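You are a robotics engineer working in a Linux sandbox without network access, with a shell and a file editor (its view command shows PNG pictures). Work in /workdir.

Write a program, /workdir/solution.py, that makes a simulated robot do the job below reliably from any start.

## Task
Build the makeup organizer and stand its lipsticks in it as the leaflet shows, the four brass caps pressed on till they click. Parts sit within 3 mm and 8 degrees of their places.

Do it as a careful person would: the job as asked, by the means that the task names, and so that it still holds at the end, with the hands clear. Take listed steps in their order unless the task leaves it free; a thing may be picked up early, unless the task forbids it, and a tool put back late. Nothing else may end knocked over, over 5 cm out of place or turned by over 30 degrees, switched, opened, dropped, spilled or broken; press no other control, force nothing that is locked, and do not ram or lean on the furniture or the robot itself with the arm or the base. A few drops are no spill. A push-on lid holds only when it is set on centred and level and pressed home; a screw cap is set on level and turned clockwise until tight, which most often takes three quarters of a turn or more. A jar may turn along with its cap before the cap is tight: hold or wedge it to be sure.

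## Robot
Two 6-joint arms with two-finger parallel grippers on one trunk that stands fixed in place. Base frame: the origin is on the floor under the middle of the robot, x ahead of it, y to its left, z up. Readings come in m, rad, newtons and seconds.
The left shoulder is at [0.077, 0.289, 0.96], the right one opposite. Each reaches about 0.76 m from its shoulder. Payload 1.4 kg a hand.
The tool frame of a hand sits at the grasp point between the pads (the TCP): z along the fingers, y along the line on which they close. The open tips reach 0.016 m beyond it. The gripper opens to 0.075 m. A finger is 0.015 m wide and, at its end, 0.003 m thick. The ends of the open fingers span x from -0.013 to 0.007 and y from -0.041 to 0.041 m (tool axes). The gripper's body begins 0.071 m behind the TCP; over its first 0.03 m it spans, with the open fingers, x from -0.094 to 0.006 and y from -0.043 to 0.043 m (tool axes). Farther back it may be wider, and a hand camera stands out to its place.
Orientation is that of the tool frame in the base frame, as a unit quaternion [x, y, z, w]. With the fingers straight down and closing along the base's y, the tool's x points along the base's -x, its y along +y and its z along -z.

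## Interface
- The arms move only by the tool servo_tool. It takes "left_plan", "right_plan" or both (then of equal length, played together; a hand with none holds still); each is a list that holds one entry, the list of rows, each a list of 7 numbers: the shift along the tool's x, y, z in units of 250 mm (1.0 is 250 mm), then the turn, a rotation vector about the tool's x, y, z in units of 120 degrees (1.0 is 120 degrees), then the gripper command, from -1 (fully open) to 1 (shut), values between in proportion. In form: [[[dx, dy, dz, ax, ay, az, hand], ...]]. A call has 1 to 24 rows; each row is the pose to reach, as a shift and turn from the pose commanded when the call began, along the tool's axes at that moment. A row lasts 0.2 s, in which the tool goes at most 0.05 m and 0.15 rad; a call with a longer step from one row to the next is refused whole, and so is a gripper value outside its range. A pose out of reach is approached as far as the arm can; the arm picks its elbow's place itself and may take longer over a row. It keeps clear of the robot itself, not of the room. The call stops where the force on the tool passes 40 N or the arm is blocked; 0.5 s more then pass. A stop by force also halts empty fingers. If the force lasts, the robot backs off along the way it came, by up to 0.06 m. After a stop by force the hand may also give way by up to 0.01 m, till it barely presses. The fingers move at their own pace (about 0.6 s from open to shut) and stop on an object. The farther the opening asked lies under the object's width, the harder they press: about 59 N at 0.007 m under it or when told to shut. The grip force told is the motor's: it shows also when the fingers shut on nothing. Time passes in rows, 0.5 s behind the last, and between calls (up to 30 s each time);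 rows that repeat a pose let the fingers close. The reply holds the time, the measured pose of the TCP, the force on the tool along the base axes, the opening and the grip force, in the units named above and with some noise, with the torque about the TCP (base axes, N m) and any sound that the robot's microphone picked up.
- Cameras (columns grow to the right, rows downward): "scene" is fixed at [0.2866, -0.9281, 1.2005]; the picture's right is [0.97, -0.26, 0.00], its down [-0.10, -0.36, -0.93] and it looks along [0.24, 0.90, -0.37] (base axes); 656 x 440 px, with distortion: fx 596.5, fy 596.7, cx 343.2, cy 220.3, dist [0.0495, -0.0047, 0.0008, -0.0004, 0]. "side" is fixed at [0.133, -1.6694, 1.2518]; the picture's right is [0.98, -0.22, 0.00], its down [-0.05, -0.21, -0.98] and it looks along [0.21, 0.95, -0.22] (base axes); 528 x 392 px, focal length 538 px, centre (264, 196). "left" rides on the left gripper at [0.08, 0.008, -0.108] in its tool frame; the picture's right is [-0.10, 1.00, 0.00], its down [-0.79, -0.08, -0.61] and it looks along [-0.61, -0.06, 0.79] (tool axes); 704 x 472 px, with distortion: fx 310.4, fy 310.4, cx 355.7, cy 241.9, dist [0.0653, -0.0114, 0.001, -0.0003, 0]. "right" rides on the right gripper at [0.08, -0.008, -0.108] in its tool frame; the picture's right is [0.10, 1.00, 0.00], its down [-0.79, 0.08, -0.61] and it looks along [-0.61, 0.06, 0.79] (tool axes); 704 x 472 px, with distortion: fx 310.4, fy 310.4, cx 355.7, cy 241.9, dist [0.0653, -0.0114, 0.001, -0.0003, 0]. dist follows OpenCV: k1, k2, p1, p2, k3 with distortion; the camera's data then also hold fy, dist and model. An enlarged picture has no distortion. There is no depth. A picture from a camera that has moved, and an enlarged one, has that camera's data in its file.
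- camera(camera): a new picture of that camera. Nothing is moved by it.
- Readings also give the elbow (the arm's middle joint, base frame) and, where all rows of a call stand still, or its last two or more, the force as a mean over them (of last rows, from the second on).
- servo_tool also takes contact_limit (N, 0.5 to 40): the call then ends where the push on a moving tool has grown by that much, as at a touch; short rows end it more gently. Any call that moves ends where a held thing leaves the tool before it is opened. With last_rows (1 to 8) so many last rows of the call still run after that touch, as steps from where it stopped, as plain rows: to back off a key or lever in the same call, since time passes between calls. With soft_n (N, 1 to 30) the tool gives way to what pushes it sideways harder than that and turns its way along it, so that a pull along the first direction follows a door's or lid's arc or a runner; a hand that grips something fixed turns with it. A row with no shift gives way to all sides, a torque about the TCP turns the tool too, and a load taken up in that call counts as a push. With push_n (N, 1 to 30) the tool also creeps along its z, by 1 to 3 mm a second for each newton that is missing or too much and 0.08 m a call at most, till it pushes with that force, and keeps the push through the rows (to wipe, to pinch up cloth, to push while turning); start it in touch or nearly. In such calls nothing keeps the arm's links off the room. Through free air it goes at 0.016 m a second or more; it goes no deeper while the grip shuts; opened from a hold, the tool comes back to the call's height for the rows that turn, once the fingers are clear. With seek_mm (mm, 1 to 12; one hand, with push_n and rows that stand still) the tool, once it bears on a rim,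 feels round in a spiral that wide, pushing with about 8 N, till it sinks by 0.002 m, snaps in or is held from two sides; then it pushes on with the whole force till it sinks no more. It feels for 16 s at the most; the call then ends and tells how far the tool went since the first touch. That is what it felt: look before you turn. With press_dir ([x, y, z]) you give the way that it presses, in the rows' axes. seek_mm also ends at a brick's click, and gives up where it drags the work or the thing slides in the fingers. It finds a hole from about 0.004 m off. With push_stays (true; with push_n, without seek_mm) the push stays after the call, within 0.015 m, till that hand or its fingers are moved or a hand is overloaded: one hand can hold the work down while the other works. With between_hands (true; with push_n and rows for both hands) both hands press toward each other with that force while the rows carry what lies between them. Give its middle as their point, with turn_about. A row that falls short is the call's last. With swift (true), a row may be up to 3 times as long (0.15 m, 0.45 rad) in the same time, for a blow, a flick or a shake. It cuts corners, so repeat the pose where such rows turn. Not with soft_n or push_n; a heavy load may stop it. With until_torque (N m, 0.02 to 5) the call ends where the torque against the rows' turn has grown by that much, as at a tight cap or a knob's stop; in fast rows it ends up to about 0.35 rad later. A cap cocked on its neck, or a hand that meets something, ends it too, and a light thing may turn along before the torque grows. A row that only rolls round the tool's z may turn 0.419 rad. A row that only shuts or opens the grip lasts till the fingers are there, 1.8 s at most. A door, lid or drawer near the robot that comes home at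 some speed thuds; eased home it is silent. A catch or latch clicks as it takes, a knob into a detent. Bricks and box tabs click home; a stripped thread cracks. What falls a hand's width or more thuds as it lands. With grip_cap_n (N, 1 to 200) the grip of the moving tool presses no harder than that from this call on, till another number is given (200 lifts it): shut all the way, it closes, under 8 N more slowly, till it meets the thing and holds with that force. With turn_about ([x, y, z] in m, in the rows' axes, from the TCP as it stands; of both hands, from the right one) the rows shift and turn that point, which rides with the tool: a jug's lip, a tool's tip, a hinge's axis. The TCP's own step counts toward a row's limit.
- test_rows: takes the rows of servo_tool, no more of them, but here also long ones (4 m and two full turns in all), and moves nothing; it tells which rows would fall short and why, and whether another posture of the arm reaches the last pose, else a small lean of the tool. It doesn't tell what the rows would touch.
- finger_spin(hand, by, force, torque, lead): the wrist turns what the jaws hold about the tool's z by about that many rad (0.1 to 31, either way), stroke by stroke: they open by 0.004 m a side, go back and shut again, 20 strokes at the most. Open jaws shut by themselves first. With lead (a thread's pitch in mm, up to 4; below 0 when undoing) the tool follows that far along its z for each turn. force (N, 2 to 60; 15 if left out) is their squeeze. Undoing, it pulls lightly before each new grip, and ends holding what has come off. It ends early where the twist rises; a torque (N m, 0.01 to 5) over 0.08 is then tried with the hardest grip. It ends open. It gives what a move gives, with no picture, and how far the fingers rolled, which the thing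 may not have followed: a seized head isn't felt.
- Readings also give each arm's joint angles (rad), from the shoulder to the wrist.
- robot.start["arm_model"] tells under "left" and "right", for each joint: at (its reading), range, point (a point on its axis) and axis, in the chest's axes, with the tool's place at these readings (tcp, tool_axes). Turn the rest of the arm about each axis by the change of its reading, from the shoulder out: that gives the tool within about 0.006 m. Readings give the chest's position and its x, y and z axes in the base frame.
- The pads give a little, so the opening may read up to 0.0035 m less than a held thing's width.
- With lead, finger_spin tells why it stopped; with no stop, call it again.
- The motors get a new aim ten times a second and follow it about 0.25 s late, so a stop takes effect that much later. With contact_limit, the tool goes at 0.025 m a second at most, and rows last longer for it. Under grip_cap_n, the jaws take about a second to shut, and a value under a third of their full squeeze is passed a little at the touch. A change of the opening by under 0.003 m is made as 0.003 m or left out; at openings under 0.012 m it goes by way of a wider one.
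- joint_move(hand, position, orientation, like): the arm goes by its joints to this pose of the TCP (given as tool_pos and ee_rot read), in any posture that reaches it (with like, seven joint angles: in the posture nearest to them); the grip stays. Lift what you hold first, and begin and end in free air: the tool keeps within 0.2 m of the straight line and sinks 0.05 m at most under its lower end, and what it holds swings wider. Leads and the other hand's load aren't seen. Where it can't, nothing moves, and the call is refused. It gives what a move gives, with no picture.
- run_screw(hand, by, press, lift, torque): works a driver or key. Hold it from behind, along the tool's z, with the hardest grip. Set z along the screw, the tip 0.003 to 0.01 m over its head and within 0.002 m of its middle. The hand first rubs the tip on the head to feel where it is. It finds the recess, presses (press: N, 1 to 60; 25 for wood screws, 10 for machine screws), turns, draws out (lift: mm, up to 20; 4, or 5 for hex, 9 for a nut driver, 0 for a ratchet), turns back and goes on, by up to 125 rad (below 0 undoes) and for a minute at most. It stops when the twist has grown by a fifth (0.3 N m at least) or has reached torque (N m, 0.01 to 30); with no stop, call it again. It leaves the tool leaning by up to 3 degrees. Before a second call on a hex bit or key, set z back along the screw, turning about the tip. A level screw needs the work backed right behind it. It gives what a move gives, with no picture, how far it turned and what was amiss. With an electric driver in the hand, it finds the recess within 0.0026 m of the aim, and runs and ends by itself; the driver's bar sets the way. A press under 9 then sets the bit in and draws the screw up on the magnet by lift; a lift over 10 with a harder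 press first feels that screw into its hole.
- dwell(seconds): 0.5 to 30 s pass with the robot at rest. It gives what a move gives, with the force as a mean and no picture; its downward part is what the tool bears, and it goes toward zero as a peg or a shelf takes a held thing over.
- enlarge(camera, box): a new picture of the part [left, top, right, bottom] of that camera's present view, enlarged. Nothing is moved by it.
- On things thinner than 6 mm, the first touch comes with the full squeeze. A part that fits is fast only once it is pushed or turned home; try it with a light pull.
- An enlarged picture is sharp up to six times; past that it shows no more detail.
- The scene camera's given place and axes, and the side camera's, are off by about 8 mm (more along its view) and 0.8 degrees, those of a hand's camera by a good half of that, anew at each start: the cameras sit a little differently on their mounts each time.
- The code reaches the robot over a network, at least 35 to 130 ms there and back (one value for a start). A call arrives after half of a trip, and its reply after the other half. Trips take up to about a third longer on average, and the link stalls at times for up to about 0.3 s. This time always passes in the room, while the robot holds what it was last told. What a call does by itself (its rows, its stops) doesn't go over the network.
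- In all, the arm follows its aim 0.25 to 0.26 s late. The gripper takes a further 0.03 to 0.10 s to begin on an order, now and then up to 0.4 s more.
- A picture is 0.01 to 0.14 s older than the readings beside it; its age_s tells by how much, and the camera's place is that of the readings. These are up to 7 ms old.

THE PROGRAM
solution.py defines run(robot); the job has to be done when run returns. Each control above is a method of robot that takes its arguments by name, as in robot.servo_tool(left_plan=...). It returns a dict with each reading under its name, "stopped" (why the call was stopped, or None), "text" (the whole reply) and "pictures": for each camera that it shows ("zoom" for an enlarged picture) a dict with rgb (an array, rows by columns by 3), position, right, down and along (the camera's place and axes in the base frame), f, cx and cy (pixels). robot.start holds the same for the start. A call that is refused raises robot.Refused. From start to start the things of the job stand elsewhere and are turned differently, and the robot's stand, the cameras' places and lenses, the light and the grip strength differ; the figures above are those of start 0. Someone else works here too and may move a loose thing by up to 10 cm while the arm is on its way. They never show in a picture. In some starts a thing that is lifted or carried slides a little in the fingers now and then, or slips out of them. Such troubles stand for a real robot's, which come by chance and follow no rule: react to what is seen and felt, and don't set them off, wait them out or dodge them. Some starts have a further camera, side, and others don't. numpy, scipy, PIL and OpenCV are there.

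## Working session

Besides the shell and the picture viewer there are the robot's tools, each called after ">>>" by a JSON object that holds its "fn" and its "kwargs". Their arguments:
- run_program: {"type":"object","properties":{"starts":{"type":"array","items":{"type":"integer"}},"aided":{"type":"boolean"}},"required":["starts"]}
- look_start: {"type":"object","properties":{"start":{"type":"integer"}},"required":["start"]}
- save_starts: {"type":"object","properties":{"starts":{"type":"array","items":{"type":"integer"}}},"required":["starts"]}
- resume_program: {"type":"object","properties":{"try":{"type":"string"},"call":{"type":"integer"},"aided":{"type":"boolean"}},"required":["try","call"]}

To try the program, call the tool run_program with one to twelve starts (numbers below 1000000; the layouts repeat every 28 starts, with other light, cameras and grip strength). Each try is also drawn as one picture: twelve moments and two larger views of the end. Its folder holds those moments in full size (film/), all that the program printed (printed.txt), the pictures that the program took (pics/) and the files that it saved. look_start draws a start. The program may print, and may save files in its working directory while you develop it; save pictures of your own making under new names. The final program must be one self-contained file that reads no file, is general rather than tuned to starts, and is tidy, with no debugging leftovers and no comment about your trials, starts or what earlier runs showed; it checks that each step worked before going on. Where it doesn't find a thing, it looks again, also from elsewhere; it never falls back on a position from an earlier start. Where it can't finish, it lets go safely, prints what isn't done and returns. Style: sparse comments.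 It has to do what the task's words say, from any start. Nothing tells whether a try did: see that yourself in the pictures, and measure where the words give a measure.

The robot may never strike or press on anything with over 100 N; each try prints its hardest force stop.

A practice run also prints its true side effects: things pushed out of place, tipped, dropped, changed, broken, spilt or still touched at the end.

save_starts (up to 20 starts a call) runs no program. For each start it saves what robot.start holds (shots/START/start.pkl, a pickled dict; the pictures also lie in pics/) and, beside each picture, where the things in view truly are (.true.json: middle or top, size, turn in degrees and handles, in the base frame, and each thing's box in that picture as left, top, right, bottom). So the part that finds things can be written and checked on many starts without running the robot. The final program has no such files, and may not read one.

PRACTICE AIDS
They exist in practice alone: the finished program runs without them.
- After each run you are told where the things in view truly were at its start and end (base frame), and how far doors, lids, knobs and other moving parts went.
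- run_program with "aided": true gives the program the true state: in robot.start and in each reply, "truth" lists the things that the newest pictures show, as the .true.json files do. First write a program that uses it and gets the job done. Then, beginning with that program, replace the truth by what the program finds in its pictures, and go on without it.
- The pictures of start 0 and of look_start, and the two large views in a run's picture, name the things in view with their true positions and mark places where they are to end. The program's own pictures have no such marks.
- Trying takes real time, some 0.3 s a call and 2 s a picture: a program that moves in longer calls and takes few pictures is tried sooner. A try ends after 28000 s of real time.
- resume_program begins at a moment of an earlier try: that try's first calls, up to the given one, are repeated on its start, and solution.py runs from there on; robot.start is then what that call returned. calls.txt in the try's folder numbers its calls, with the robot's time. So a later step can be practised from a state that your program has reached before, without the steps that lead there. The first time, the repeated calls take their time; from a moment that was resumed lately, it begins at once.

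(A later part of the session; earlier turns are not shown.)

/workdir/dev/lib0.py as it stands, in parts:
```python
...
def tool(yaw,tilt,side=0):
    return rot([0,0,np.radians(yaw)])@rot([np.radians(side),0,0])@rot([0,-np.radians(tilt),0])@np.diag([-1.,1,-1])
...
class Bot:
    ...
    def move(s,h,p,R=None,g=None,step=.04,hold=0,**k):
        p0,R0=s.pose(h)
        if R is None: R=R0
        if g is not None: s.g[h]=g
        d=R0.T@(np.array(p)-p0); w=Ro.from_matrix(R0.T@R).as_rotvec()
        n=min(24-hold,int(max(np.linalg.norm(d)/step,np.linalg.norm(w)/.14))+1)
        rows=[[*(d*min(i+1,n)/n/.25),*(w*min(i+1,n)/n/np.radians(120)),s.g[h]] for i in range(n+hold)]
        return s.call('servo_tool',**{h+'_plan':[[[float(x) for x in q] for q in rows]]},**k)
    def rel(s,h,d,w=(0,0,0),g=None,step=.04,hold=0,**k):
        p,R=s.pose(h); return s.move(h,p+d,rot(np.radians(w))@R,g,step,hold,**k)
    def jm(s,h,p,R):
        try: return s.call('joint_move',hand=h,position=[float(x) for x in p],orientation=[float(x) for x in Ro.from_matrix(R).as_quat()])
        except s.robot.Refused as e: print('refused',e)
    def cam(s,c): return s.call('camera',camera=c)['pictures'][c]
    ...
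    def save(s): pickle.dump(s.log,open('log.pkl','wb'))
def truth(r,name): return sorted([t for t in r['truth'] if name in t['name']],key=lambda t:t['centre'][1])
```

```bash
cd /workdir; cat > dev/v0.py <<'E'
import cv2, numpy as np, json
from scipy.spatial.transform import Rotation
np.set_printoptions(precision=4,suppress=True,linewidth=200)
MM=1e-3; DEG=np.pi/180
EX,EY,EZ=np.eye(3)
def rot(v): return cv2.Rodrigues(np.asarray(v,float))[0]
def rotvec(R): return Rotation.from_matrix(R).as_rotvec()
def pose(p=(0,0,0),R=np.eye(3)):
    T=np.eye(4); T[:3,:3]=R; T[:3,3]=p; return T
def inv(T): return pose(-T[:3,:3].T@T[:3,3],T[:3,:3].T)
def apply(T,X): return np.asarray(X)@T[:3,:3].T+T[:3,3]
def step(d): return pose(d[:3],rot(d[3:]))
def unit(v): return v/np.maximum(np.linalg.norm(v,axis=-1,keepdims=True),1e-12)
def flat(x,y,z,yaw): return pose((x,y,z),rot(EZ*yaw))

class Shape:
    def __init__(self,boxes=(),lathes=(),bevel=.5,pitch=2.):
        self.boxes=np.array(boxes,float).reshape(-1,3,2)*MM
        self.lathes=[(pose(np.array(o)*MM,rot(r)),np.array(p,float)*MM) for o,r,p in lathes]
        self.bevel=bevel*MM; self.pitch=pitch*MM
        rows=[]
        for b in self.boxes:
            for k in range(3):
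                i,j=(k+1)%3,(k+2)%3
                n=max(2,int((b[k,1]-b[k,0])/self.pitch+.6137))
                for si in(0,1):
                    for sj in(0,1):
                        P=np.zeros((n,3)); P[:,i]=b[i,si]; P[:,j]=b[j,sj]
                        P[:,k]=b[k,0]+(np.arange(n)+.5)/n*(b[k,1]-b[k,0])
                        u,v=np.eye(3)[i]*(2*si-1),np.eye(3)[j]*(2*sj-1)
                        full=[self.inside(P+2e-4*(a*u+c*v)) for a,c in((1,-1),(-1,1),(1,1))]
                        keep=~(full[0]|full[1]|full[2])
                        rows.append(np.c_[P,np.tile([*np.eye(3)[k],*u,*v,self.bevel,len(rows)],(n,1))][keep])
        for T,prof in self.lathes:
            nrm=unit(np.diff(prof,axis=0)[:,::-1]*[1,-1])
            for k,(r,h) in enumerate(prof):
                if r<=0: continue
                n=16 if r<.005 else 32 if r<.015 else 72
                a=np.arange(n)*2*np.pi/n; e=np.c_[np.cos(a),np.sin(a),0*a]
                n1,n2=(e*m[0]+EZ*m[1] for m in(nrm[max(k-1,0)],nrm[min(k,len(nrm)-1)]))
                R=T[:3,:3].T
                rows.append(np.c_[apply(T,e*r+EZ*h),np.cross(EZ,e)@R,n1@R,n2@R,0*a,len(rows)+0*a])
        self.edges=np.vstack(rows); self.count=len(rows)
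    def inside(self,X):
        X=X[:,None]; return((X>self.boxes[:,:,0])&(X<self.boxes[:,:,1])).all(2).any(1)
    def outline(self,eye):
        E=self.edges; P,t,n1,n2,r,k=E[:,:3],E[:,3:6],E[:,6:9],E[:,9:12],E[:,12:13],E[:,13]
        v=eye-P; f1,f2=(v*n1).sum(1)>0,(v*n2).sum(1)>0
        m=unit(np.cross(t,v)); m*=np.sign((m*(n1+n2)).sum(1))[:,None]
        rim=f1^f2
        P=P+r*(np.where(rim[:,None],m,unit(n1+n2))-n1-n2)
        rows=[np.c_[P,t,m*rim[:,None],k,f1|f2]]
        for T,prof in self.lathes:
            e=apply(inv(T),eye); rho=np.hypot(*e[:2]); az=np.arctan2(e[1],e[0])
            for (r0,h0),(r1,h1) in zip(prof,prof[1:]):
                if h1<=h0: continue
                c=(r0+(e[2]-h0)*(r1-r0)/(h1-h0))/rho
                n=max(1,int((h1-h0)/self.pitch*2+.6137)); s=(np.arange(n)[:,None]+.5)/n
                for a in az+np.arccos(np.clip(c,-1,1))*np.array([1,-1]):
                    u=np.array([np.cos(a),np.sin(a),0]); A,B=apply(T,[u*r0+EZ*h0,u*r1+EZ*h1])
                    rows.append(np.c_[A+s*(B-A),np.tile([*unit(B-A),*T[:3,:3]@u,self.count+len(rows),abs(c)<1],(n,1))])
        return np.vstack(rows)
    def hides(self,eye,X,slack=1.0*MM):
        d=X-eye; far=1-slack/np.linalg.norm(d,axis=1); hit=np.zeros(len(X),bool)
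        with np.errstate(all='ignore'):
            if len(self.boxes):
                b=self.boxes+np.array([1,-1])*(self.bevel*.45+5e-5)-eye[:,None]
                t=b[None]/d[:,None,:,None]
                lo,hi=t.min(3).max(2),t.max(3).min(2)
                hit|=((lo<hi)&(lo>0)&(lo<far[:,None])).any(1)
            for T,prof in self.lathes:
                e=apply(inv(T),eye); u=d@T[:3,:3]
                for (r0,h0),(r1,h1) in zip(prof,prof[1:]):
                    if h0==h1:
                        t=(h0-e[2])/u[:,2]; r=np.hypot(e[0]+t*u[:,0],e[1]+t*u[:,1])
                        hit|=(t>0)&(t<far)&(r>min(r0,r1))&(r<max(r0,r1)-1e-4)
                        continue
                    k=(r1-r0)/(h1-h0); r=r0-1e-4*np.sign(h1-h0)+k*(e[2]-h0); w=k*u[:,2]
                    a=u[:,0]**2+u[:,1]**2-w*w; b=u[:,:2]@e[:2]-r*w; c=e[:2]@e[:2]-r*r
                    for s in(-1,1):
                        t=(-b+s*np.sqrt(b*b-a*c))/a; h=e[2]+t*u[:,2]
                        hit|=(t>0)&(t<far)&(h>min(h0,h1))&(h<max(h0,h1))
        return hit

class View:
    def __init__(self,pic):
        im=pic['rgb'].astype(np.float32); self.h,self.w=im.shape[:2]
        self.f=pic['f']; self.c=np.array([pic['cx'],pic['cy']])-.5
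        self.ok=np.ones((self.h,self.w),np.uint8)
        if 'dist' in pic:
            K=np.array([[self.f,0,self.c[0]],[0,self.f,self.c[1]],[0,0,1]]); K0=K.copy(); K0[1,1]=pic['fy']
            mx,my=cv2.initUndistortRectifyMap(K0,np.array(pic['dist'],float),None,K,(self.w,self.h),cv2.CV_32FC1)
            im=cv2.remap(im,mx,my,cv2.INTER_CUBIC,borderMode=cv2.BORDER_REPLICATE)
            self.ok=((mx>0)&(my>0)&(mx<self.w-1)&(my<self.h-1)).astype(np.uint8)
        self.ok=cv2.erode(self.ok,np.ones((7,7),np.uint8),borderValue=0)
        self.raw=im; self.im=cv2.GaussianBlur(im,(0,0),.7)
        R=np.c_[pic['right'],pic['down'],pic['along']]; u,_,vt=np.linalg.svd(R)
        self.T=pose(pic['position'],u@vt)
    def px(self,C): return self.f*C[...,:2]/np.maximum(C[...,2:],1e-3)+self.c
    def sees(self,u):
        i=np.round(u).astype(int); ins=(i>=0).all(-1)&(i[...,0]<self.w)&(i[...,1]<self.h)
        return ins&(self.ok[np.clip(i[...,1],0,self.h-1),np.clip(i[...,0],0,self.w-1)]>0)
    def grab(self,im,u):
        u=u.astype(np.float32); return cv2.remap(im,u[...,0],u[...,1],cv2.INTER_LINEAR,borderMode=cv2.BORDER_REPLICATE)
    def steps(self,u,n,reach):
        s=np.arange(-reach-2,reach+3); t=n[:,::-1]*[-1,1]
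        line=u[:,None]+s[None,:,None]*n[:,None]
        I=sum(self.grab(self.im,line+k*t[:,None]) for k in(-1.5,0,1.5))/3
        g=np.linalg.norm(I[:,2:]-I[:,:-2],axis=2)
        a,b,c=g[:,:-2],g[:,1:-1],g[:,2:]
        peak=(b>a)&(b>=c)
        off=s[2:-2]+np.where(peak,.5*(a-c)/np.minimum(a-2*b+c,-1e-6),0)
        return off,np.where(peak,b/(np.linalg.norm(I[:,2:-2],axis=2)+40),0)

def samples(v,shape,T,others=()):
    """T: shape in the camera frame."""
    eye=inv(T)[:3,3]; O=shape.outline(eye); idx=np.flatnonzero(O[:,-1]>0)
    C=apply(T,O[idx,:3]); idx=idx[(C[:,2]>.02)&v.sees(v.px(C))]
    idx=idx[~shape.hides(eye,O[idx,:3])]
    for s,To in others:
        idx=idx[~s.hides(inv(To)[:3,3],apply(inv(To)@T,O[idx,:3]))]
    C=apply(T,O[idx,:3]); u=v.px(C); d=v.px(C+1e-4*O[idx,3:6]@T[:3,:3].T)-u
    ok=np.linalg.norm(d,axis=1)>1e-4*v.f/C[:,2]*.25
    return idx[ok],C[ok],u[ok],unit(d[ok])[:,::-1]*[1,-1],O[idx[ok]]
def match(v,u,n,sig):
    off,g=v.steps(u,n,int(min(3*sig+2,40)))
    w=np.clip((g-.015)/.06,0,1)*(1+np.minimum(g,.3))*np.exp(-.5*(off/sig)**2)
    k=w.argmax(1); i=np.arange(len(u)); return off[i,k],np.minimum(w[i,k],1)
def jac(v,C,n):
    g=np.c_[n,-(n*C[:,:2]).sum(1)/C[:,2]]*(v.f/C[:,2:]); return np.c_[g,np.cross(C,g)]
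def load(f):
    j=json.load(open(f[:-4]+'.json')); j['rgb']=cv2.imread(f)[...,::-1]; return j
def dark(v):
    m=(v.im.max(2)<72)&(v.im.max(2)-v.im.min(2)<16)
    m=cv2.morphologyEx(m.astype(np.uint8),cv2.MORPH_OPEN,np.ones((5,5),np.uint8))
    n,l,st,_=cv2.connectedComponentsWithStats(m); m=np.isin(l,[i for i in range(1,n) if st[i,1]+st[i,3]>=v.h-2 ])
    v.ok[cv2.dilate(m.astype(np.uint8),np.ones((11,11),np.uint8))>0]=0
def responses(v,blur):
    L=np.log(v.im+25); gx,gy=cv2.Sobel(L,cv2.CV_32F,1,0)/8,cv2.Sobel(L,cv2.CV_32F,0,1)/8
    xx,xy,yy=((a*b).sum(2) for a,b in((gx,gx),(gx,gy),(gy,gy)))
    m=np.sqrt(xx+yy)+1e-6; s=np.clip((m-.012)/.05,0,1)*(v.ok>0)/m**2
    A,B=(xx-yy)*s,2*xy*s
    return [cv2.GaussianBlur(x,(0,0),blur) for x in(A,B)]
def shift(v,u,n,W,blur=1.5):
    A,B=[np.pad(x,W+1) for x in responses(v,blur)]; S=np.zeros((2*W+1,2*W+1),np.float32)
    for (x,y),(a,b) in list(zip(np.round(u).astype(int)+1,n))[::max(1,len(u)//600)]:
        S+=A[y:y+2*W+1,x:x+2*W+1]*(a*a-b*b)+B[y:y+2*W+1,x:x+2*W+1]*(2*a*b)
    y,x=np.unravel_index(S.argmax(),S.shape); return np.array([x-W,y-W]),S.max()/min(len(u),600)
def refine(v,shape,T,sigs=(8,6,4,4,3,3,2,2,1.5,1.5,1,1),others=()):
    for sig in sigs:
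        idx,C,u,n,O=samples(v,shape,T,others); r,w=match(v,u,n,sig); J=jac(v,C,n)
        d=np.linalg.solve((J.T*w)@J+np.diag([1e4]*3+[1e3]*3),(J.T*w)@r); T=step(d)@T
    return T,w.mean(),np.sqrt((w*r*r).sum()/w.sum())
def draw(v,items,scale=1):
    im=cv2.resize(np.clip(v.raw,0,255).astype(np.uint8)[...,::-1],None,fx=scale,fy=scale,interpolation=cv2.INTER_CUBIC)
    for shape,T in items:
        idx,C,u,n,O=samples(v,shape,T,[x for x in items if x[1] is not T]); 
        if not len(u): continue
        r,w=match(v,u,n,1.5)
        for p,k in zip((u+.5)*scale-.5,w): cv2.circle(im,tuple(np.round(p*16).astype(int)),12,(0,255,0) if k>.3 else (0,0,255),-1,cv2.LINE_AA,4)
    return im
E
cat > dev/cad.py <<'E'
from v0 import *
Z=(0,0,0)
def base(T=10,g=4,gx=100,gw=4.5,gl=55.5,rx=122,ry=50,rr=3,rt=80,ch=1.2,wx=105,w0=60,w1=64,wt=32,X=135,Y=65,bv=.5):
    xs=[-X,-gx-gw,-gx+gw,-gw,gw,gx-gw,gx+gw,X]
    B=[(-X,X,-Y,Y,0,T-g),(-X,X,-Y,-gl,T-g,T),(-X,X,gl,Y,T-g,T),(-wx,wx,w0,w1,T,wt)]+[(a,b,-gl,gl,T-g,T) for a,b in zip(xs[::2],xs[1::2])]
    return Shape(B,[((a*rx,b*ry,0),Z,[(rr,T),(rr,rt-ch),(rr-ch,rt),(0,rt)]) for a in(1,-1) for b in(1,-1)],bv,3)
def deck(T=6,hx=122,hy=50,hr=4,tx=-43,ty=-14,ta=42.5,tb=28,tw=3,tt=30,cx=57,cy=-14,ci=26,co=29,ct=16,my=46,ma=71,mb=3,mw=3,mt=22,ro=2,ri=2,rw=2,rt=30,X=135,Y=65,bv=.5):
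    def fence(x,y,a,b,w,t): return [(x-a-w,x+a+w,y-b-w,y-b,T,t),(x-a-w,x+a+w,y+b,y+b+w,T,t),(x-a-w,x-a,y-b,y+b,T,t),(x+a,x+a+w,y-b,y+b,T,t)]
    B=[(-X,X,-Y,Y,0,T)]+fence(tx,ty,ta,tb,tw,tt)+fence(0,my,ma,mb,mw,mt)
    B+=[(*x,*y,T,rt) for x in((tx-ta,tx-ta+ro),(tx+ta-ro,tx+ta)) for y in((ty-ri-rw,ty-ri),(ty+ri,ty+ri+rw))]
    L=[((a*hx,b*hy,0),Z,[(hr,T+.01),(hr,T)]) for a in(1,-1) for b in(1,-1)]+[((cx,cy,0),Z,[(co,T),(co,ct),(ci,ct),(ci,T)])]
    return Shape(B,L,bv,3)
E
cat > dev/cadfit.py <<'E'
import sys,inspect; sys.path.insert(0,'/workdir/dev')
from v0 import *; import cad
def init(v,shape,Tw,others=()):
    T=inv(v.T)@Tw; best=None
    for roll in(-4,-2,0,2,4):
      for dz in (-.012,0,.012):
        T1=pose(dz*unit(T[:3,3]),rot(unit(T[:3,3])*roll*DEG))@T
        ok=v.ok; idx,C,u,n,O=samples(v,shape,T1)
        if len(u)<20: return None
        d,s=shift(v,u,n,int(v.f*.11),3)
        if best is None or s>best[0]:
            c=u.mean(0); a,b=unit(np.r_[c-v.c,v.f]),unit(np.r_[c+d-v.c,v.f]); best=s,pose(R=rot(np.cross(a,b)))@T1
    return best[1]
def fit(fn,views,Ts,free,P=None,its=(3,2,2,1.5,1.5,1.2,1,1)):
    P={**{k:p.default for k,p in inspect.signature(fn).parameters.items()},**(P or {})}; P0=dict(P)
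    for sig in its:
        S=fn(**P); Sd=[fn(**{**P,k:P[k]+1e-4}) for k in free]; m=len(free); N=m+6*len(views)
        H=np.diag([1.]*m+([1e4]*3+[1e3]*3)*len(views)); g=np.zeros(N); st=[]
        for i,(v,T) in enumerate(zip(views,Ts)):
            idx,C,u,n,O=samples(v,S,T); r,w=match(v,u,n,sig*max(1,v.f/800)); J=np.zeros((len(u),N)); J[:,m+6*i:m+6*i+6]=jac(v,C,n)
            for k,s in enumerate(Sd):
                o=s.outline(inv(T)[:3,3])
                J[:,k]=((v.px(apply(T,o[idx,:3]))-u)*n).sum(1)/1e-4
            H+=(J.T*w)@J; g+=(J.T*w)@r; st.append((round(w.mean(),2),round(np.sqrt((w*r*r).sum()/w.sum()),2)))
        d=np.linalg.solve(H,g)
        for k,x in zip(free,d): P[k]+=x
        for i in range(len(views)): Ts[i]=step(d[m+6*i:m+6*i+6])@Ts[i]
    sd=np.sqrt(np.diag(np.linalg.inv(H)))
    print(' '.join('%s=%.2f(%.2f)'%(k,P[k],s) for k,s in zip(free,sd))); print([(float(a),float(b)) for a,b in st])
    return P
def mont(ims,cols,out='/tmp/a.png',w=660):
    ims=[cv2.resize(i,(w,int(w*472/704)),interpolation=cv2.INTER_AREA) for i in ims]
    while len(ims)%cols: ims.append(ims[0]*0)
    cv2.imwrite(out,np.vstack([np.hstack(ims[i:i+cols]) for i in range(0,len(ims),cols)]))
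def setup(files,shape,Tw):
    vs=[];Ts=[];corr=None
    for f in files:
        v=View(load('/workdir/runs/'+f+'.png')); dark(v)
        if 'zoom' not in f or corr is None:
            T=init(v,shape,Tw); T,a,b=refine(v,shape,T); corr=T
        T,a,b=refine(v,shape,corr,(6,4,3,2,2))
        E=Tw@inv(T)@inv(v.T); print(f,round(a,2),round(b,2),((Tw@inv(T))[:3,3]-v.T[:3,3])/MM,rotvec(E[:3,:3])/DEG)
        vs.append(v);Ts.append(T)
    return vs,Ts
E
cat > /tmp/t.py <<'E'
import sys; sys.path.insert(0,'/workdir/dev')
from cadfit import *
a='006_start0/pics/0'
vs,Ts=setup([a+x for x in '10_left 11_zoom 12_zoom 17_right 18_zoom 19_zoom 20_zoom 23_right 24_zoom'.split()],cad.base(),flat(.602,-.023,.74,-78*DEG))
P=fit(cad.base,vs,Ts,'T gx gw gl rx ry rr ch wx w0 w1 wt Y g rt'.split())
ims=[draw(v,[(cad.base(**P),T)]) for v,T in zip(vs,Ts)]
ims=[ims[i] for i in (2,4,5)]
b='005_start0/pics/0'
vs,Ts=setup([a+x for x in '04_left 05_zoom 06_zoom'.split()]+[b+x for x in '04_left 05_zoom 06_zoom 10_left 11_zoom 14_left 15_zoom'.split()],cad.deck(),flat(.642,.331,.74,-94*DEG))
P=fit(cad.deck,vs,Ts,'T hx hy hr tx ty ta tb tw tt cx cy ci co ct my ma mb mw mt ro ri rw rt Y'.split())
ims+=[draw(vs[i],[(cad.deck(**P),Ts[i])]) for i in (1,4,7)]
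mont(ims,3)
E
time python3 /tmp/t.py
```

```text
006_start0/pics/010_left 0.95 0.75 [ 0.949  -7.9537 -1.087 ] [ 0.5892 -1.9581 -2.0989]
006_start0/pics/011_zoom 0.93 0.89 [ 1.0159 -7.4903 -2.0505] [ 0.4886 -2.0434 -2.142 ]
006_start0/pics/012_zoom 0.89 1.02 [ 2.5917 -7.4237 -1.5893] [ 0.4475 -1.6808 -2.1483]
006_start0/pics/017_right 0.95 0.82 [-2.4129 -0.4701  2.5816] [ 3.4115 -2.4614  1.6615]
006_start0/pics/018_zoom 0.9 1.02 [-4.0586 -0.1588  1.0855] [ 3.4144 -2.8424  1.6089]
006_start0/pics/019_zoom 0.88 0.84 [-8.2133 -1.6544 -1.2608] [ 4.0156 -3.7358  1.4476]
006_start0/pics/020_zoom 0.91 1.01 [-6.9197 -1.9713 -5.5771] [ 3.9907 -3.9255  1.6515]
006_start0/pics/023_right 0.96 0.74 [1.0968 0.3846 0.6193] [ 2.2955 -3.4493  1.2566]
006_start0/pics/024_zoom 0.93 0.89 [-1.954   0.2287 -0.5212] [ 2.2796 -4.2141  1.278 ]
T=11.13(0.05) gx=99.97(0.02) gw=4.50(0.00) gl=55.28(0.06) rx=121.88(0.02) ry=49.94(0.03) rr=2.87(0.01) ch=1.20(0.03) wx=103.74(0.05) w0=56.72(0.12) w1=63.52(0.13) wt=34.62(0.12) Y=65.13(0.03) g=4.00(1.00) rt=77.28(0.08)
[(0.95, 0.33), (0.97, 0.31), (0.97, 0.37), (0.94, 0.35), (0.96, 0.28), (0.99, 0.42), (0.98, 0.55), (0.95, 0.34), (0.95, 0.34)]
006_start0/pics/004_left 0.96 0.98 [ 0.8399  6.2316 -2.2831] [ 0.9394 -2.3055 -3.2067]
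006_start0/pics/005_zoom 0.84 1.38 [ 1.009   5.9693 -1.9275] [ 0.9454 -2.2133 -3.1201]
006_start0/pics/006_zoom 0.66 1.64 [-3.4024  5.5914 -1.2338] [ 1.6799 -2.7266 -3.4701]
005_start0/pics/004_left 0.88 1.25 [1.0084 7.7977 1.1048] [ 1.8087 -1.8261 -3.7294]
005_start0/pics/005_zoom 0.49 1.75 [2.5684 7.1083 2.9874] [ 1.8304 -1.254  -3.5808]
005_start0/pics/006_zoom 0.52 1.67 [1.9926 8.6351 8.6388] [ 1.8376 -0.2312 -3.698 ]
005_start0/pics/010_left 0.92 1.12 [ 5.1382 -0.3137  2.0024] [ 1.5197 -2.2049 -3.1584]
005_start0/pics/011_zoom 0.59 1.64 [ 6.865  -2.0734  3.5124] [ 2.0674 -1.6958 -3.3173]
005_start0/pics/014_left 0.92 1.12 [-4.5687  7.5889 -0.2662] [ 0.4614 -1.6832 -3.7574]
005_start0/pics/015_zoom 0.52 1.77 [-1.2898  7.726   3.4842] [ 0.3886 -0.5005 -3.9227]
T=7.53(0.08) hx=121.88(0.06) hy=49.79(0.06) hr=3.62(0.04) tx=-41.92(0.05) ty=-13.72(0.10) ta=41.93(0.04) tb=27.36(0.03) tw=4.21(0.02) tt=29.36(0.12) cx=58.10(0.05) cy=-11.85(0.06) ci=25.67(0.02) co=29.34(0.03) ct=16.83(0.10) my=46.24(0.12) ma=69.60(0.06) mb=2.76(0.02) mw=5.35(0.03) mt=23.15(0.12) ro=0.14(0.02) ri=2.84(0.04) rw=0.31(0.05) rt=29.73(0.12) Y=64.88(0.06)
[(0.95, 0.31), (0.94, 0.33), (0.91, 0.55), (0.92, 0.39), (0.88, 0.53), (0.91, 0.54), (0.91, 0.33), (0.88, 0.59), (0.91, 0.31), (0.91, 0.61)]
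real	0m31.591s
user	0m36.960s
sys	0m1.369s
```

View /tmp/a.png

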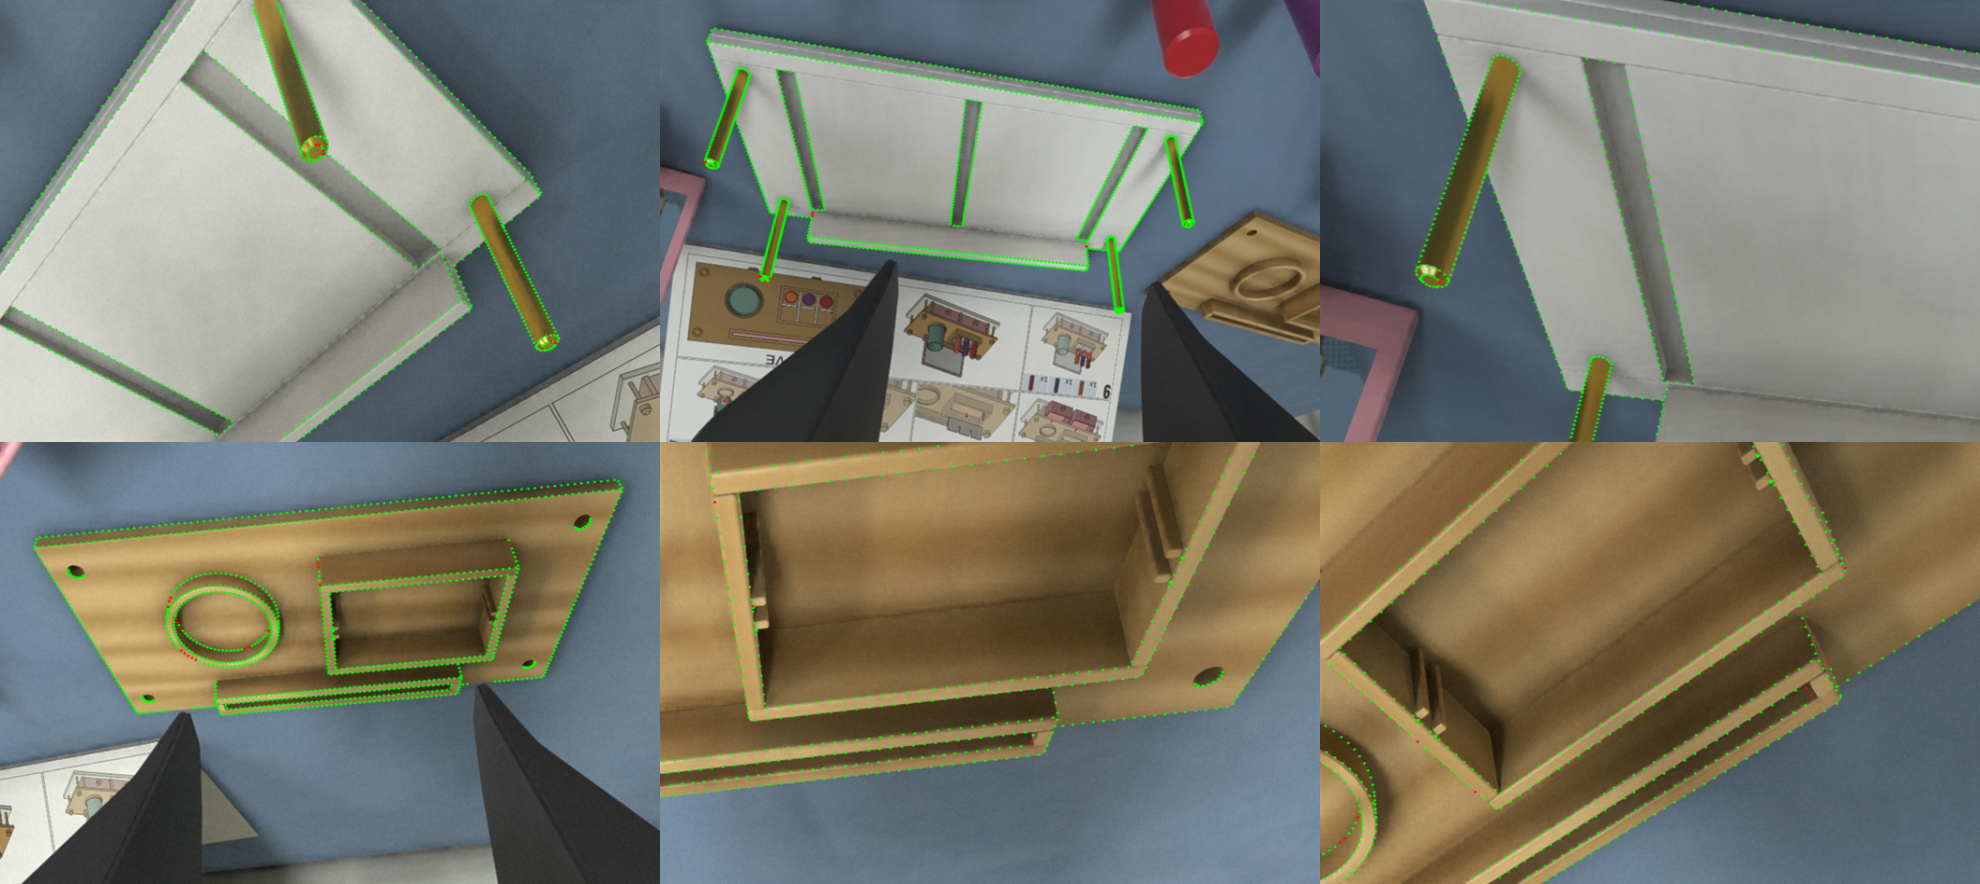

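```bash
cd /workdir; python3 - <<'E'
s=open('dev/cad.py').read()
s=s.replace("T=10,g=4,gx=100,gw=4.5,gl=55.5,rx=122,ry=50,rr=3,rt=80,ch=1.2,wx=105,w0=60,w1=64,wt=32","T=14,g=4,gx=100,gw=4.5,gl=55.5,rx=122,ry=50,rr=2.9,rt=80,ch=1.2,wx=104,w0=57,w1=63.5,wt=37.5")
s=s.replace("T=6,hx=122,hy=50,hr=4,tx=-43,ty=-14,ta=42.5,tb=28,tw=3,tt=30,cx=57,cy=-14,ci=26,co=29,ct=16,my=46,ma=71,mb=3,mw=3,mt=22,ro=2,ri=2,rw=2,rt=30","T=8,hx=122,hy=50,hr=3.7,tx=-42,ty=-14,ta=42,tb=27.5,tw=4,tt=30,cx=58,cy=-12,ci=25.7,co=29.5,ct=17.5,my=46,ma=70.7,mb=3,mw=5,me=4,mt=24,ro=3,ri=2,rw=2,rt=30")
s=s.replace("def fence(x,y,a,b,w,t): return [(x-a-w,x+a+w,y-b-w,y-b,T,t),(x-a-w,x+a+w,y+b,y+b+w,T,t),(x-a-w,x-a,y-b,y+b,T,t),(x+a,x+a+w,y-b,y+b,T,t)]","def fence(x,y,a,b,w,t,e): return [(x-a-e,x+a+e,y-b-w,y-b,T,t),(x-a-e,x+a+e,y+b,y+b+w,T,t),(x-a-e,x-a,y-b,y+b,T,t),(x+a,x+a+e,y-b,y+b,T,t)]")
s=s.replace("tw,tt)+fence(0,my,ma,mb,mw,mt)","tw,tt,tw)+fence(0,my,ma,mb,mw,mt,me)").replace("return Shape(B,L,bv,3)","return Shape(B,L,bv,1.5)")
s+='''
def drawer(a=45,y0=-46,y1=62,h=47,w=2.5,kz=24,kr=7,kl=7,sr=3.5,sl=9,ch=2,bv=1):
    B=[(-a,a,y0,y1,0,2),(-a,a,y0,y0+w,0,h),(-a,a,y1-w,y1,0,h),(-a,-a+w,y0,y1,0,h),(a-w,a,y0,y1,0,h)]
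    return Shape(B,[((0,y0,kz),(np.pi/2,0,0),[(sr,0),(sr,sl),(kr,sl),(kr,sl+kl-ch),(kr-ch,sl+kl),(0,sl+kl)])],bv,2)
'''
open('dev/cad.py','w').write(s)
E
cat > /tmp/t.py <<'E'
import sys; sys.path.insert(0,'/workdir/dev')
from cadfit import *
a='006_start0/pics/0'
vs,Ts=setup([a+x for x in '10_left 11_zoom 12_zoom 17_right 18_zoom 19_zoom 20_zoom 23_right 24_zoom'.split()],cad.base(),flat(.602,-.023,.74,-78*DEG))
P=fit(cad.base,vs,Ts,'T gx gw gl rx ry rr ch wx w0 w1 wt Y rt'.split())
ims=[draw(v,[(cad.base(**P),T)]) for v,T in zip(vs,Ts)]
ims=[ims[i] for i in (2,)]
b='005_start0/pics/0';c='005_start28/pics/0'
vs,Ts=setup([a+x for x in '04_left 05_zoom 06_zoom'.split()]+[k+x for k in (b,) for x in '04_left 05_zoom 06_zoom 10_left 11_zoom 14_left 15_zoom'.split()],cad.deck(),flat(.642,.331,.74,-94*DEG))
P=fit(cad.deck,vs,Ts,'T hx hy hr tx ty ta tb tw tt cx cy ci co ct my ma mb mw me mt ro ri rw rt Y'.split(),its=(1.5,1.5,1.2,1,1,1))
ims+=[draw(vs[7],[(cad.deck(**P),Ts[7])],2)[300:772,0:704],draw(vs[4],[(cad.deck(**P),Ts[4])],2)[0:472,704:]]
for fs,T in (('19_left 20_zoom',flat(.457,.236,.74,124*DEG)),('23_left 24_zoom 27_left 28_zoom',flat(.47,.469,.74,-10*DEG))):
    vs,Ts=setup([b+x for x in fs.split()],cad.drawer(),T)
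    if len(vs)>2: P=fit(cad.drawer,vs,Ts,'y0 h w kz kr kl sr sl'.split(),its=(6,4,3,2,2,1.5,1,1))
    else: P={}
    ims+=[draw(vs[i],[(cad.drawer(**P),Ts[i])]) for i in range(1,len(vs),2)]
mont(ims,3)
E
time python3 /tmp/t.py | grep -v pics
```

```text
T=11.13(0.05) gx=99.97(0.02) gw=4.50(0.00) gl=55.29(0.06) rx=121.88(0.02) ry=49.95(0.03) rr=2.87(0.01) ch=1.18(0.03) wx=103.74(0.05) w0=56.71(0.12) w1=63.51(0.13) wt=34.63(0.12) Y=65.14(0.03) rt=77.23(0.08)
[(0.95, 0.33), (0.97, 0.31), (0.97, 0.37), (0.94, 0.35), (0.96, 0.29), (0.99, 0.4), (0.98, 0.55), (0.96, 0.34), (0.95, 0.34)]
T=7.56(0.06) hx=121.88(0.06) hy=49.76(0.06) hr=3.60(0.04) tx=-42.06(0.05) ty=-13.82(0.09) ta=41.81(0.03) tb=27.26(0.02) tw=4.25(0.01) tt=29.45(0.10) cx=57.98(0.04) cy=-11.95(0.05) ci=25.66(0.02) co=29.33(0.02) ct=16.99(0.08) my=45.87(0.10) ma=70.67(0.07) mb=2.76(0.01) mw=5.34(0.02) me=4.10(0.06) mt=23.38(0.10) ro=2.79(0.02) ri=1.84(0.03) rw=2.25(0.04) rt=28.67(0.10) Y=64.83(0.04)
[(0.95, 0.29), (0.96, 0.29), (0.94, 0.48), (0.95, 0.3), (0.94, 0.44), (0.95, 0.46), (0.8, 0.5), (0.71, 0.65), (0.93, 0.27), (0.96, 0.41)]
y0=-46.73(0.06) h=51.59(0.29) w=1.39(0.03) kz=27.09(0.31) kr=7.91(0.05) kl=8.22(0.06) sr=3.95(0.05) sl=8.86(0.06)
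[(0.84, 0.58), (0.69, 0.61), (0.83, 0.72), (0.59, 0.78)]
real	0m33.840s
user	0m39.688s
sys	0m1.235s
```

View /tmp/a.png

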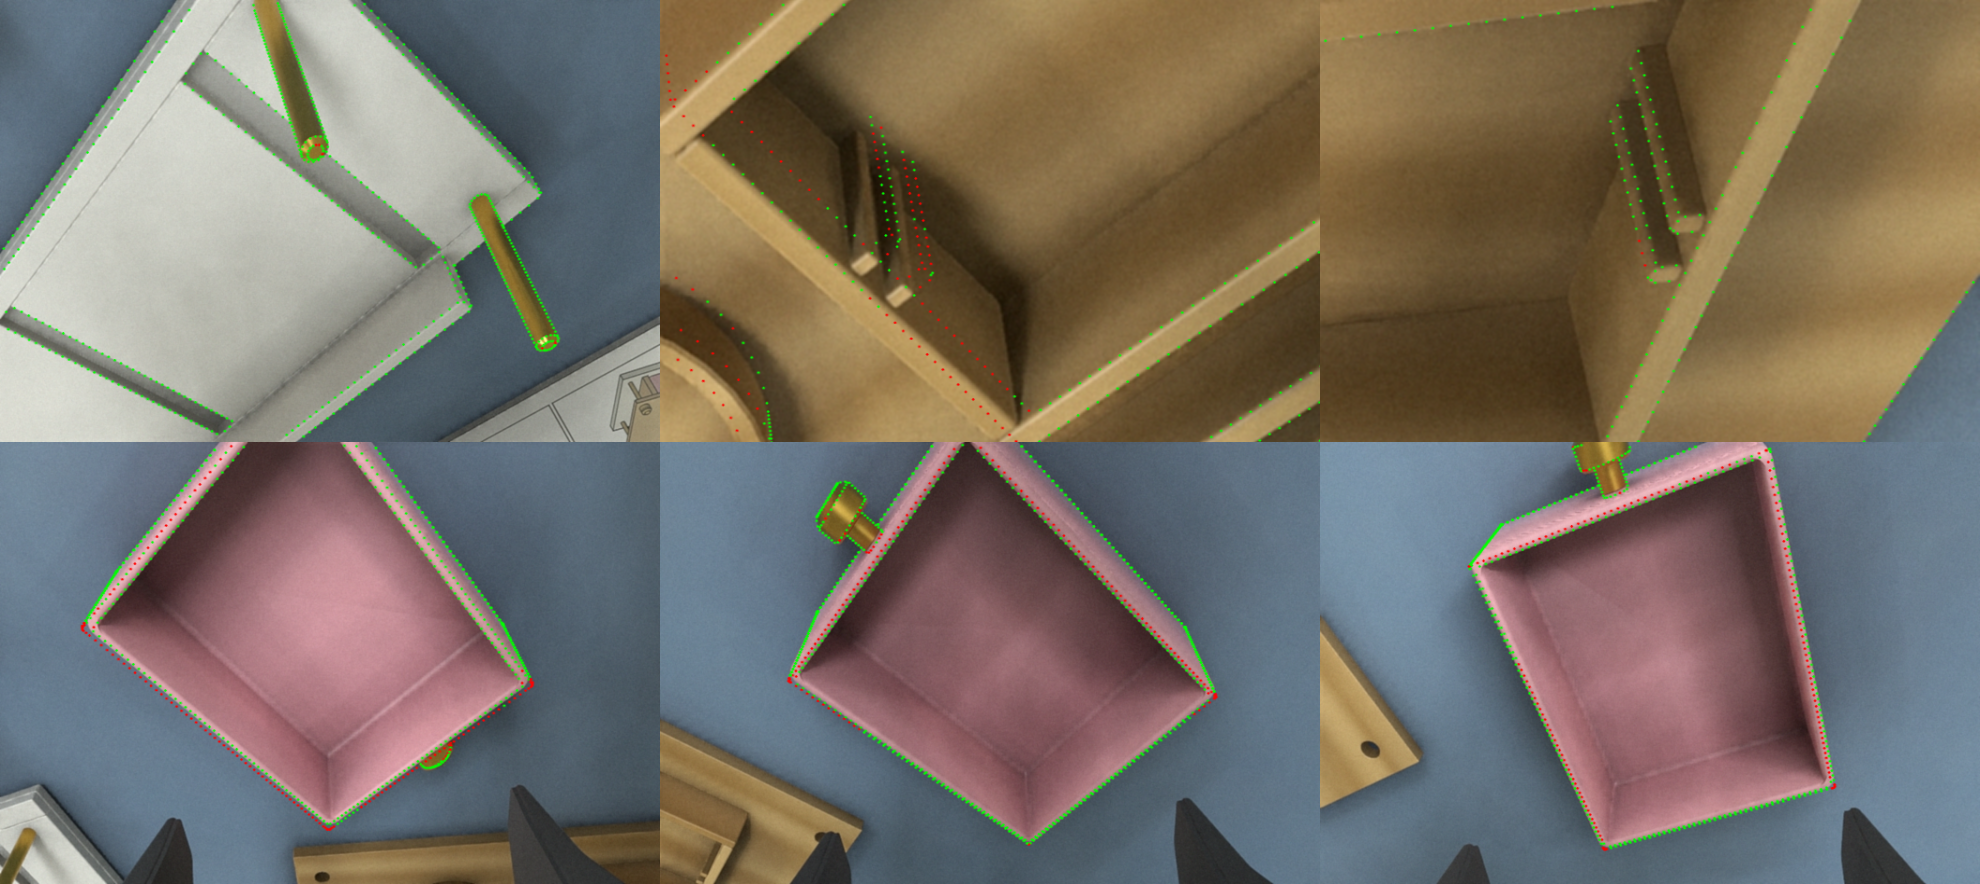

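```bash
cd /workdir; cat > /tmp/e.py <<'E'

def run(robot):
    b=Bot(robot); st=robot.start; rng=np.random.default_rng(int(st['left_tool_pos'][1]*1e4))
    B=truth(st,'base')[0]; D=truth(st,'deck')[0]
    def cand(h,P):
        while 1:
            R=tool(rng.uniform(-130,130),rng.uniform(-10,45),rng.uniform(-30,30)); p=rng.uniform([.25,-.5,.885],[.6,.6,1.0])
            if not ok(h,p,R,.08): continue
            c=p+R@[.08,0,-.108]
            if c[2]<.91 or abs(p[1]-(.3 if h=='left' else -.3))>.45: continue
            d=R.T@(np.array(P)-c); n=np.linalg.norm(d); z=d@[-.61,0,.79]
            if n<.42 and z>0 and abs(d[1]/z)<.55 and -.45<d@[-.79,0,-.61]/z<-.1: return p,R
    for h,s in(('left',1),('right',-1)):
        b.jm('right' if s>0 else 'left',[.15,-.6*s,1.0],tool(-60*s,5))
        for i in range(20):
            p,R=cand(h,(D if s>0 and i%3==2 else B)['centre'])
            if b.jm(h,p,R) is None: continue
            b.move(h,*b.pose(h),g=[-1,-.5,0,.5,.9,-1][i%6],hold=3)
            b.cam(h)
            if i in(0,6):
                for d,w in(([0,.012,0],[0,0,0]),([0,-.024,0],[0,0,0]),([0,.012,.012],[0,0,4]),([0,0,-.012],[0,0,-8]),([0,0,0],[4,0,4]),([0,0,0],[-8,0,0])):
                    b.rel(h,np.array(d),w,hold=2); b.cam(h)
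    b.save()
E
cat dev/lib0.py /tmp/e.py > solution.py
```

```text
(no output)
```

>>> {"fn": "run_program", "kwargs": {"starts": [0,3,4,15], "aided": true}}

```text
start 0: the program ran to its end; ended at 153 s after 170 calls; force stops 0; side effects: none; picture: runs/007_start0/film.png
truly, at the start (base frame, m): organizer base middle [0.602, -0.023, 0.78], turned -78.0 degrees; bamboo wall panel middle [0.464, -0.219, 0.773], turned -83.0 degrees; bamboo wall panel middle [0.469, -0.264, 0.773], turned -83.0 degrees; bamboo wall panel middle [0.475, -0.309, 0.773], turned -83.0 degrees; organizer deck middle [0.642, 0.331, 0.755], turned -94.0 degrees; small pink drawer middle [0.47, 0.469, 0.763], turned -10.0 degrees; small pink drawer middle [0.457, 0.236, 0.763], turned 124.0 degrees; long divider middle [0.641, -0.252, 0.762], turned -3.0 degrees; short divider middle [0.48, -0.348, 0.762], turned -83.0 degrees; short divider middle [0.485, -0.388, 0.762], turned -83.0 degrees; framed mirror panel middle [0.681, -0.254, 0.8], turned -93.0 degrees; green brush cup middle [0.612, -0.446, 0.777], turned 54.0 degrees; red lipstick tube middle [0.451, 0.023, 0.778], turned -92.0 degrees; purple lipstick tube middle [0.43, 0.079, 0.778], turned 45.0 degrees; orange lipstick tube middle [0.459, -0.099, 0.778], turned -102.0 degrees; brass rod cap middle [0.411, -0.007, 0.747], turned -62.0 degrees
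truly, at the end (base frame, m): organizer base middle [0.602, -0.023, 0.78], turned -78.0 degrees; bamboo wall panel middle [0.464, -0.219, 0.773], turned -83.0 degrees; bamboo wall panel middle [0.469, -0.264, 0.773], turned -83.0 degrees; bamboo wall panel middle [0.475, -0.309, 0.773], turned -83.0 degrees; organizer deck middle [0.642, 0.331, 0.755], turned -94.0 degrees; small pink drawer middle [0.47, 0.469, 0.763], turned -10.0 degrees; small pink drawer middle [0.457, 0.236, 0.763], turned 124.0 degrees; long divider middle [0.641, -0.252, 0.762], turned -3.0 degrees; short divider middle [0.48, -0.348, 0.762], turned -83.0 degrees; short divider middle [0.485, -0.388, 0.762], turned -83.0 degrees; framed mirror panel middle [0.681, -0.254, 0.8], turned -93.0 degrees; green brush cup middle [0.612, -0.446, 0.777], turned 54.0 degrees; red lipstick tube middle [0.451, 0.023, 0.778], turned -92.0 degrees; purple lipstick tube middle [0.43, 0.079, 0.778], turned 45.0 degrees; orange lipstick tube middle [0.459, -0.099, 0.778], turned -102.0 degrees; brass rod cap middle [0.411, -0.007, 0.747], turned -62.0 degrees

start 3: the program ran to its end; ended at 166 s after 170 calls; force stops 0; side effects: none; picture: runs/007_start3/film.png
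truly, at the start (base frame, m): organizer base middle [0.613, 0.073, 0.78], turned 91.0 degrees; bamboo wall panel middle [0.537, -0.136, 0.773], turned -93.0 degrees; bamboo wall panel middle [0.535, -0.181, 0.773], turned -93.0 degrees; bamboo wall panel middle [0.532, -0.226, 0.773], turned -93.0 degrees; organizer deck middle [0.655, 0.446, 0.755], turned -111.0 degrees; small pink drawer middle [0.414, 0.497, 0.763], turned 114.0 degrees; small pink drawer middle [0.426, 0.343, 0.763], turned -72.0 degrees; long divider middle [0.647, -0.203, 0.762], turned -6.0 degrees; short divider middle [0.53, -0.266, 0.762], turned -93.0 degrees; short divider middle [0.527, -0.306, 0.762], turned -93.0 degrees; framed mirror panel middle [0.686, -0.207, 0.8], turned -96.0 degrees; green brush cup middle [0.553, -0.417, 0.777], turned -126.0 degrees; red lipstick tube middle [0.416, 0.011, 0.778], turned -129.0 degrees; purple lipstick tube middle [0.5, -0.077, 0.778], turned 142.0 degrees; orange lipstick tube middle [0.376, 0.068, 0.778], turned 128.0 degrees; brass rod cap middle [0.429, 0.202, 0.747], turned 149.0 degrees
truly, at the end (base frame, m): organizer base middle [0.613, 0.073, 0.78], turned 91.0 degrees; bamboo wall panel middle [0.537, -0.136, 0.773], turned -93.0 degrees; bamboo wall panel middle [0.535, -0.181, 0.773], turned -93.0 degrees; bamboo wall panel middle [0.532, -0.226, 0.773], turned -93.0 degrees; organizer deck middle [0.655, 0.446, 0.755], turned -111.0 degrees; small pink drawer middle [0.414, 0.497, 0.763], turned 114.0 degrees; small pink drawer middle [0.426, 0.343, 0.763], turned -72.0 degrees; long divider middle [0.647, -0.203, 0.762], turned -6.0 degrees; short divider middle [0.53, -0.266, 0.762], turned -93.0 degrees; short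 divider middle [0.527, -0.306, 0.762], turned -93.0 degrees; framed mirror panel middle [0.686, -0.207, 0.8], turned -96.0 degrees; green brush cup middle [0.553, -0.417, 0.777], turned -126.0 degrees; red lipstick tube middle [0.416, 0.011, 0.778], turned -129.0 degrees; purple lipstick tube middle [0.5, -0.077, 0.778], turned 142.0 degrees; orange lipstick tube middle [0.376, 0.068, 0.778], turned 128.0 degrees; brass rod cap middle [0.429, 0.202, 0.747], turned 149.0 degrees

start 4: the program ran to its end; ended at 157 s after 170 calls; force stops 0; side effects: none; picture: runs/007_start4/film.png
truly, at the start (base frame, m): organizer base middle [0.575, -0.045, 0.78], turned -179.0 degrees; bamboo wall panel middle [0.48, -0.28, 0.773], turned -98.0 degrees; bamboo wall panel middle [0.474, -0.324, 0.773], turned -98.0 degrees; bamboo wall panel middle [0.468, -0.369, 0.773], turned -98.0 degrees; organizer deck middle [0.647, 0.326, 0.755], turned -87.0 degrees; small pink drawer middle [0.473, 0.416, 0.763], turned 69.0 degrees; small pink drawer middle [0.477, 0.216, 0.763], turned -107.0 degrees; long divider middle [0.655, -0.296, 0.762], turned 5.0 degrees; short divider middle [0.463, -0.409, 0.762], turned -98.0 degrees; short divider middle [0.458, -0.448, 0.762], turned -98.0 degrees; framed mirror panel middle [0.695, -0.292, 0.8], turned -85.0 degrees; green brush cup middle [0.761, -0.457, 0.777], turned 18.0 degrees; red lipstick tube middle [0.496, -0.185, 0.778], turned -178.0 degrees; purple lipstick tube middle [0.38, -0.415, 0.778], turned -145.0 degrees; orange lipstick tube middle [0.575, 0.087, 0.778], turned 148.0 degrees; brass rod cap middle [0.559, -0.231, 0.747], turned 141.0 degrees
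truly, at the end (base frame, m): organizer base middle [0.575, -0.045, 0.78], turned -179.0 degrees; bamboo wall panel middle [0.48, -0.28, 0.773], turned -98.0 degrees; bamboo wall panel middle [0.474, -0.324, 0.773], turned -98.0 degrees; bamboo wall panel middle [0.468, -0.369, 0.773], turned -98.0 degrees; organizer deck middle [0.647, 0.326, 0.755], turned -87.0 degrees; small pink drawer middle [0.473, 0.416, 0.763], turned 69.0 degrees; small pink drawer middle [0.477, 0.216, 0.763], turned -107.0 degrees; long divider middle [0.655, -0.296, 0.762], turned 5.0 degrees; short divider middle [0.463, -0.409, 0.762], turned -98.0 degrees; short divider middle [0.458, -0.448, 0.762], turned -98.0 degrees; framed mirror panel middle [0.695, -0.292, 0.8], turned -85.0 degrees; green brush cup middle [0.761, -0.457, 0.777], turned 18.0 degrees; red lipstick tube middle [0.496, -0.185, 0.778], turned -178.0 degrees; purple lipstick tube middle [0.38, -0.415, 0.778], turned -145.0 degrees; orange lipstick tube middle [0.575, 0.087, 0.778], turned 148.0 degrees; brass rod cap middle [0.559, -0.231, 0.747], turned 141.0 degrees

start 15: the program ran to its end; ended at 148 s after 170 calls; force stops 0; side effects: none; picture: runs/007_start15/film.png
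truly, at the start (base frame, m): organizer base middle [0.605, -0.048, 0.78], turned -84.0 degrees; bamboo wall panel middle [0.478, -0.27, 0.773], turned -101.0 degrees; bamboo wall panel middle [0.469, -0.314, 0.773], turned -101.0 degrees; bamboo wall panel middle [0.461, -0.358, 0.773], turned -101.0 degrees; organizer deck middle [0.624, 0.295, 0.755], turned -95.0 degrees; small pink drawer middle [0.417, 0.398, 0.763], turned -130.0 degrees; small pink drawer middle [0.423, 0.158, 0.763], turned -85.0 degrees; long divider middle [0.615, -0.329, 0.762], turned 11.0 degrees; short divider middle [0.453, -0.398, 0.762], turned -101.0 degrees; short divider middle [0.445, -0.437, 0.762], turned -101.0 degrees; framed mirror panel middle [0.654, -0.322, 0.8], turned -79.0 degrees; green brush cup middle [0.751, -0.362, 0.777], turned -44.0 degrees; red lipstick tube middle [0.445, 0.021, 0.778], turned -44.0 degrees; purple lipstick tube middle [0.586, -0.444, 0.778], turned -41.0 degrees; orange lipstick tube middle [0.466, -0.047, 0.778], turned -102.0 degrees; brass rod cap middle [0.713, -0.205, 0.747], turned -20.0 degrees
truly, at the end (base frame, m): organizer base middle [0.605, -0.048, 0.78], turned -84.0 degrees; bamboo wall panel middle [0.478, -0.27, 0.773], turned -101.0 degrees; bamboo wall panel middle [0.469, -0.314, 0.773], turned -101.0 degrees; bamboo wall panel middle [0.461, -0.358, 0.773], turned -101.0 degrees; organizer deck middle [0.624, 0.295, 0.755], turned -95.0 degrees; small pink drawer middle [0.417, 0.398, 0.763], turned -130.0 degrees; small pink drawer middle [0.423, 0.158, 0.763], turned -85.0 degrees; long divider middle [0.615, -0.329, 0.762], turned 11.0 degrees; short divider middle [0.453, -0.398, 0.762], turned -101.0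 degrees; short divider middle [0.445, -0.437, 0.762], turned -101.0 degrees; framed mirror panel middle [0.654, -0.322, 0.8], turned -79.0 degrees; green brush cup middle [0.751, -0.362, 0.777], turned -44.0 degrees; red lipstick tube middle [0.445, 0.021, 0.778], turned -44.0 degrees; purple lipstick tube middle [0.586, -0.444, 0.778], turned -41.0 degrees; orange lipstick tube middle [0.466, -0.047, 0.778], turned -102.0 degrees; brass rod cap middle [0.713, -0.205, 0.747], turned -20.0 degrees
```

```bash
cd /workdir; python3 -c "
import pickle,glob,os,time
for d in sorted(glob.glob('runs/007*')):
    L=pickle.load(open(d+'/log.pkl','rb')); print(d,sum(l[4] for l in L),time.ctime(os.path.getmtime(d+'/log.pkl')))"; head -12 runs/007_start0/calls.txt; ls runs/007_start0/pics | head -20
```

```text
runs/007_start0 285.7882237434387 Sat Dec 26 12:59:38 2026
runs/007_start15 298.02923345565796 Sat Dec 26 12:59:50 2026
runs/007_start3 309.5877249240875 Sat Dec 26 13:00:05 2026
runs/007_start4 310.0957610607147 Sat Dec 26 13:00:06 2026
1 1.2 s joint_move
2 2.3 s joint_move
3 3.7 s servo_tool
4 3.9 s camera
5 5.1 s servo_tool
6 5.2 s camera
7 6.4 s servo_tool
8 6.4 s camera
9 7.6 s servo_tool
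10 7.7 s camera
11 8.9 s servo_tool
12 9.0 s camera
000_left.json
000_left.png
000_right.json
000_right.png
000_scene.json
000_scene.png
000_side.json
000_side.png
004_left.json
004_left.png
007_left.json
007_left.png
009_left.json
009_left.png
011_left.json
011_left.png
013_left.json
013_left.png
016_left.json
016_left.png
```

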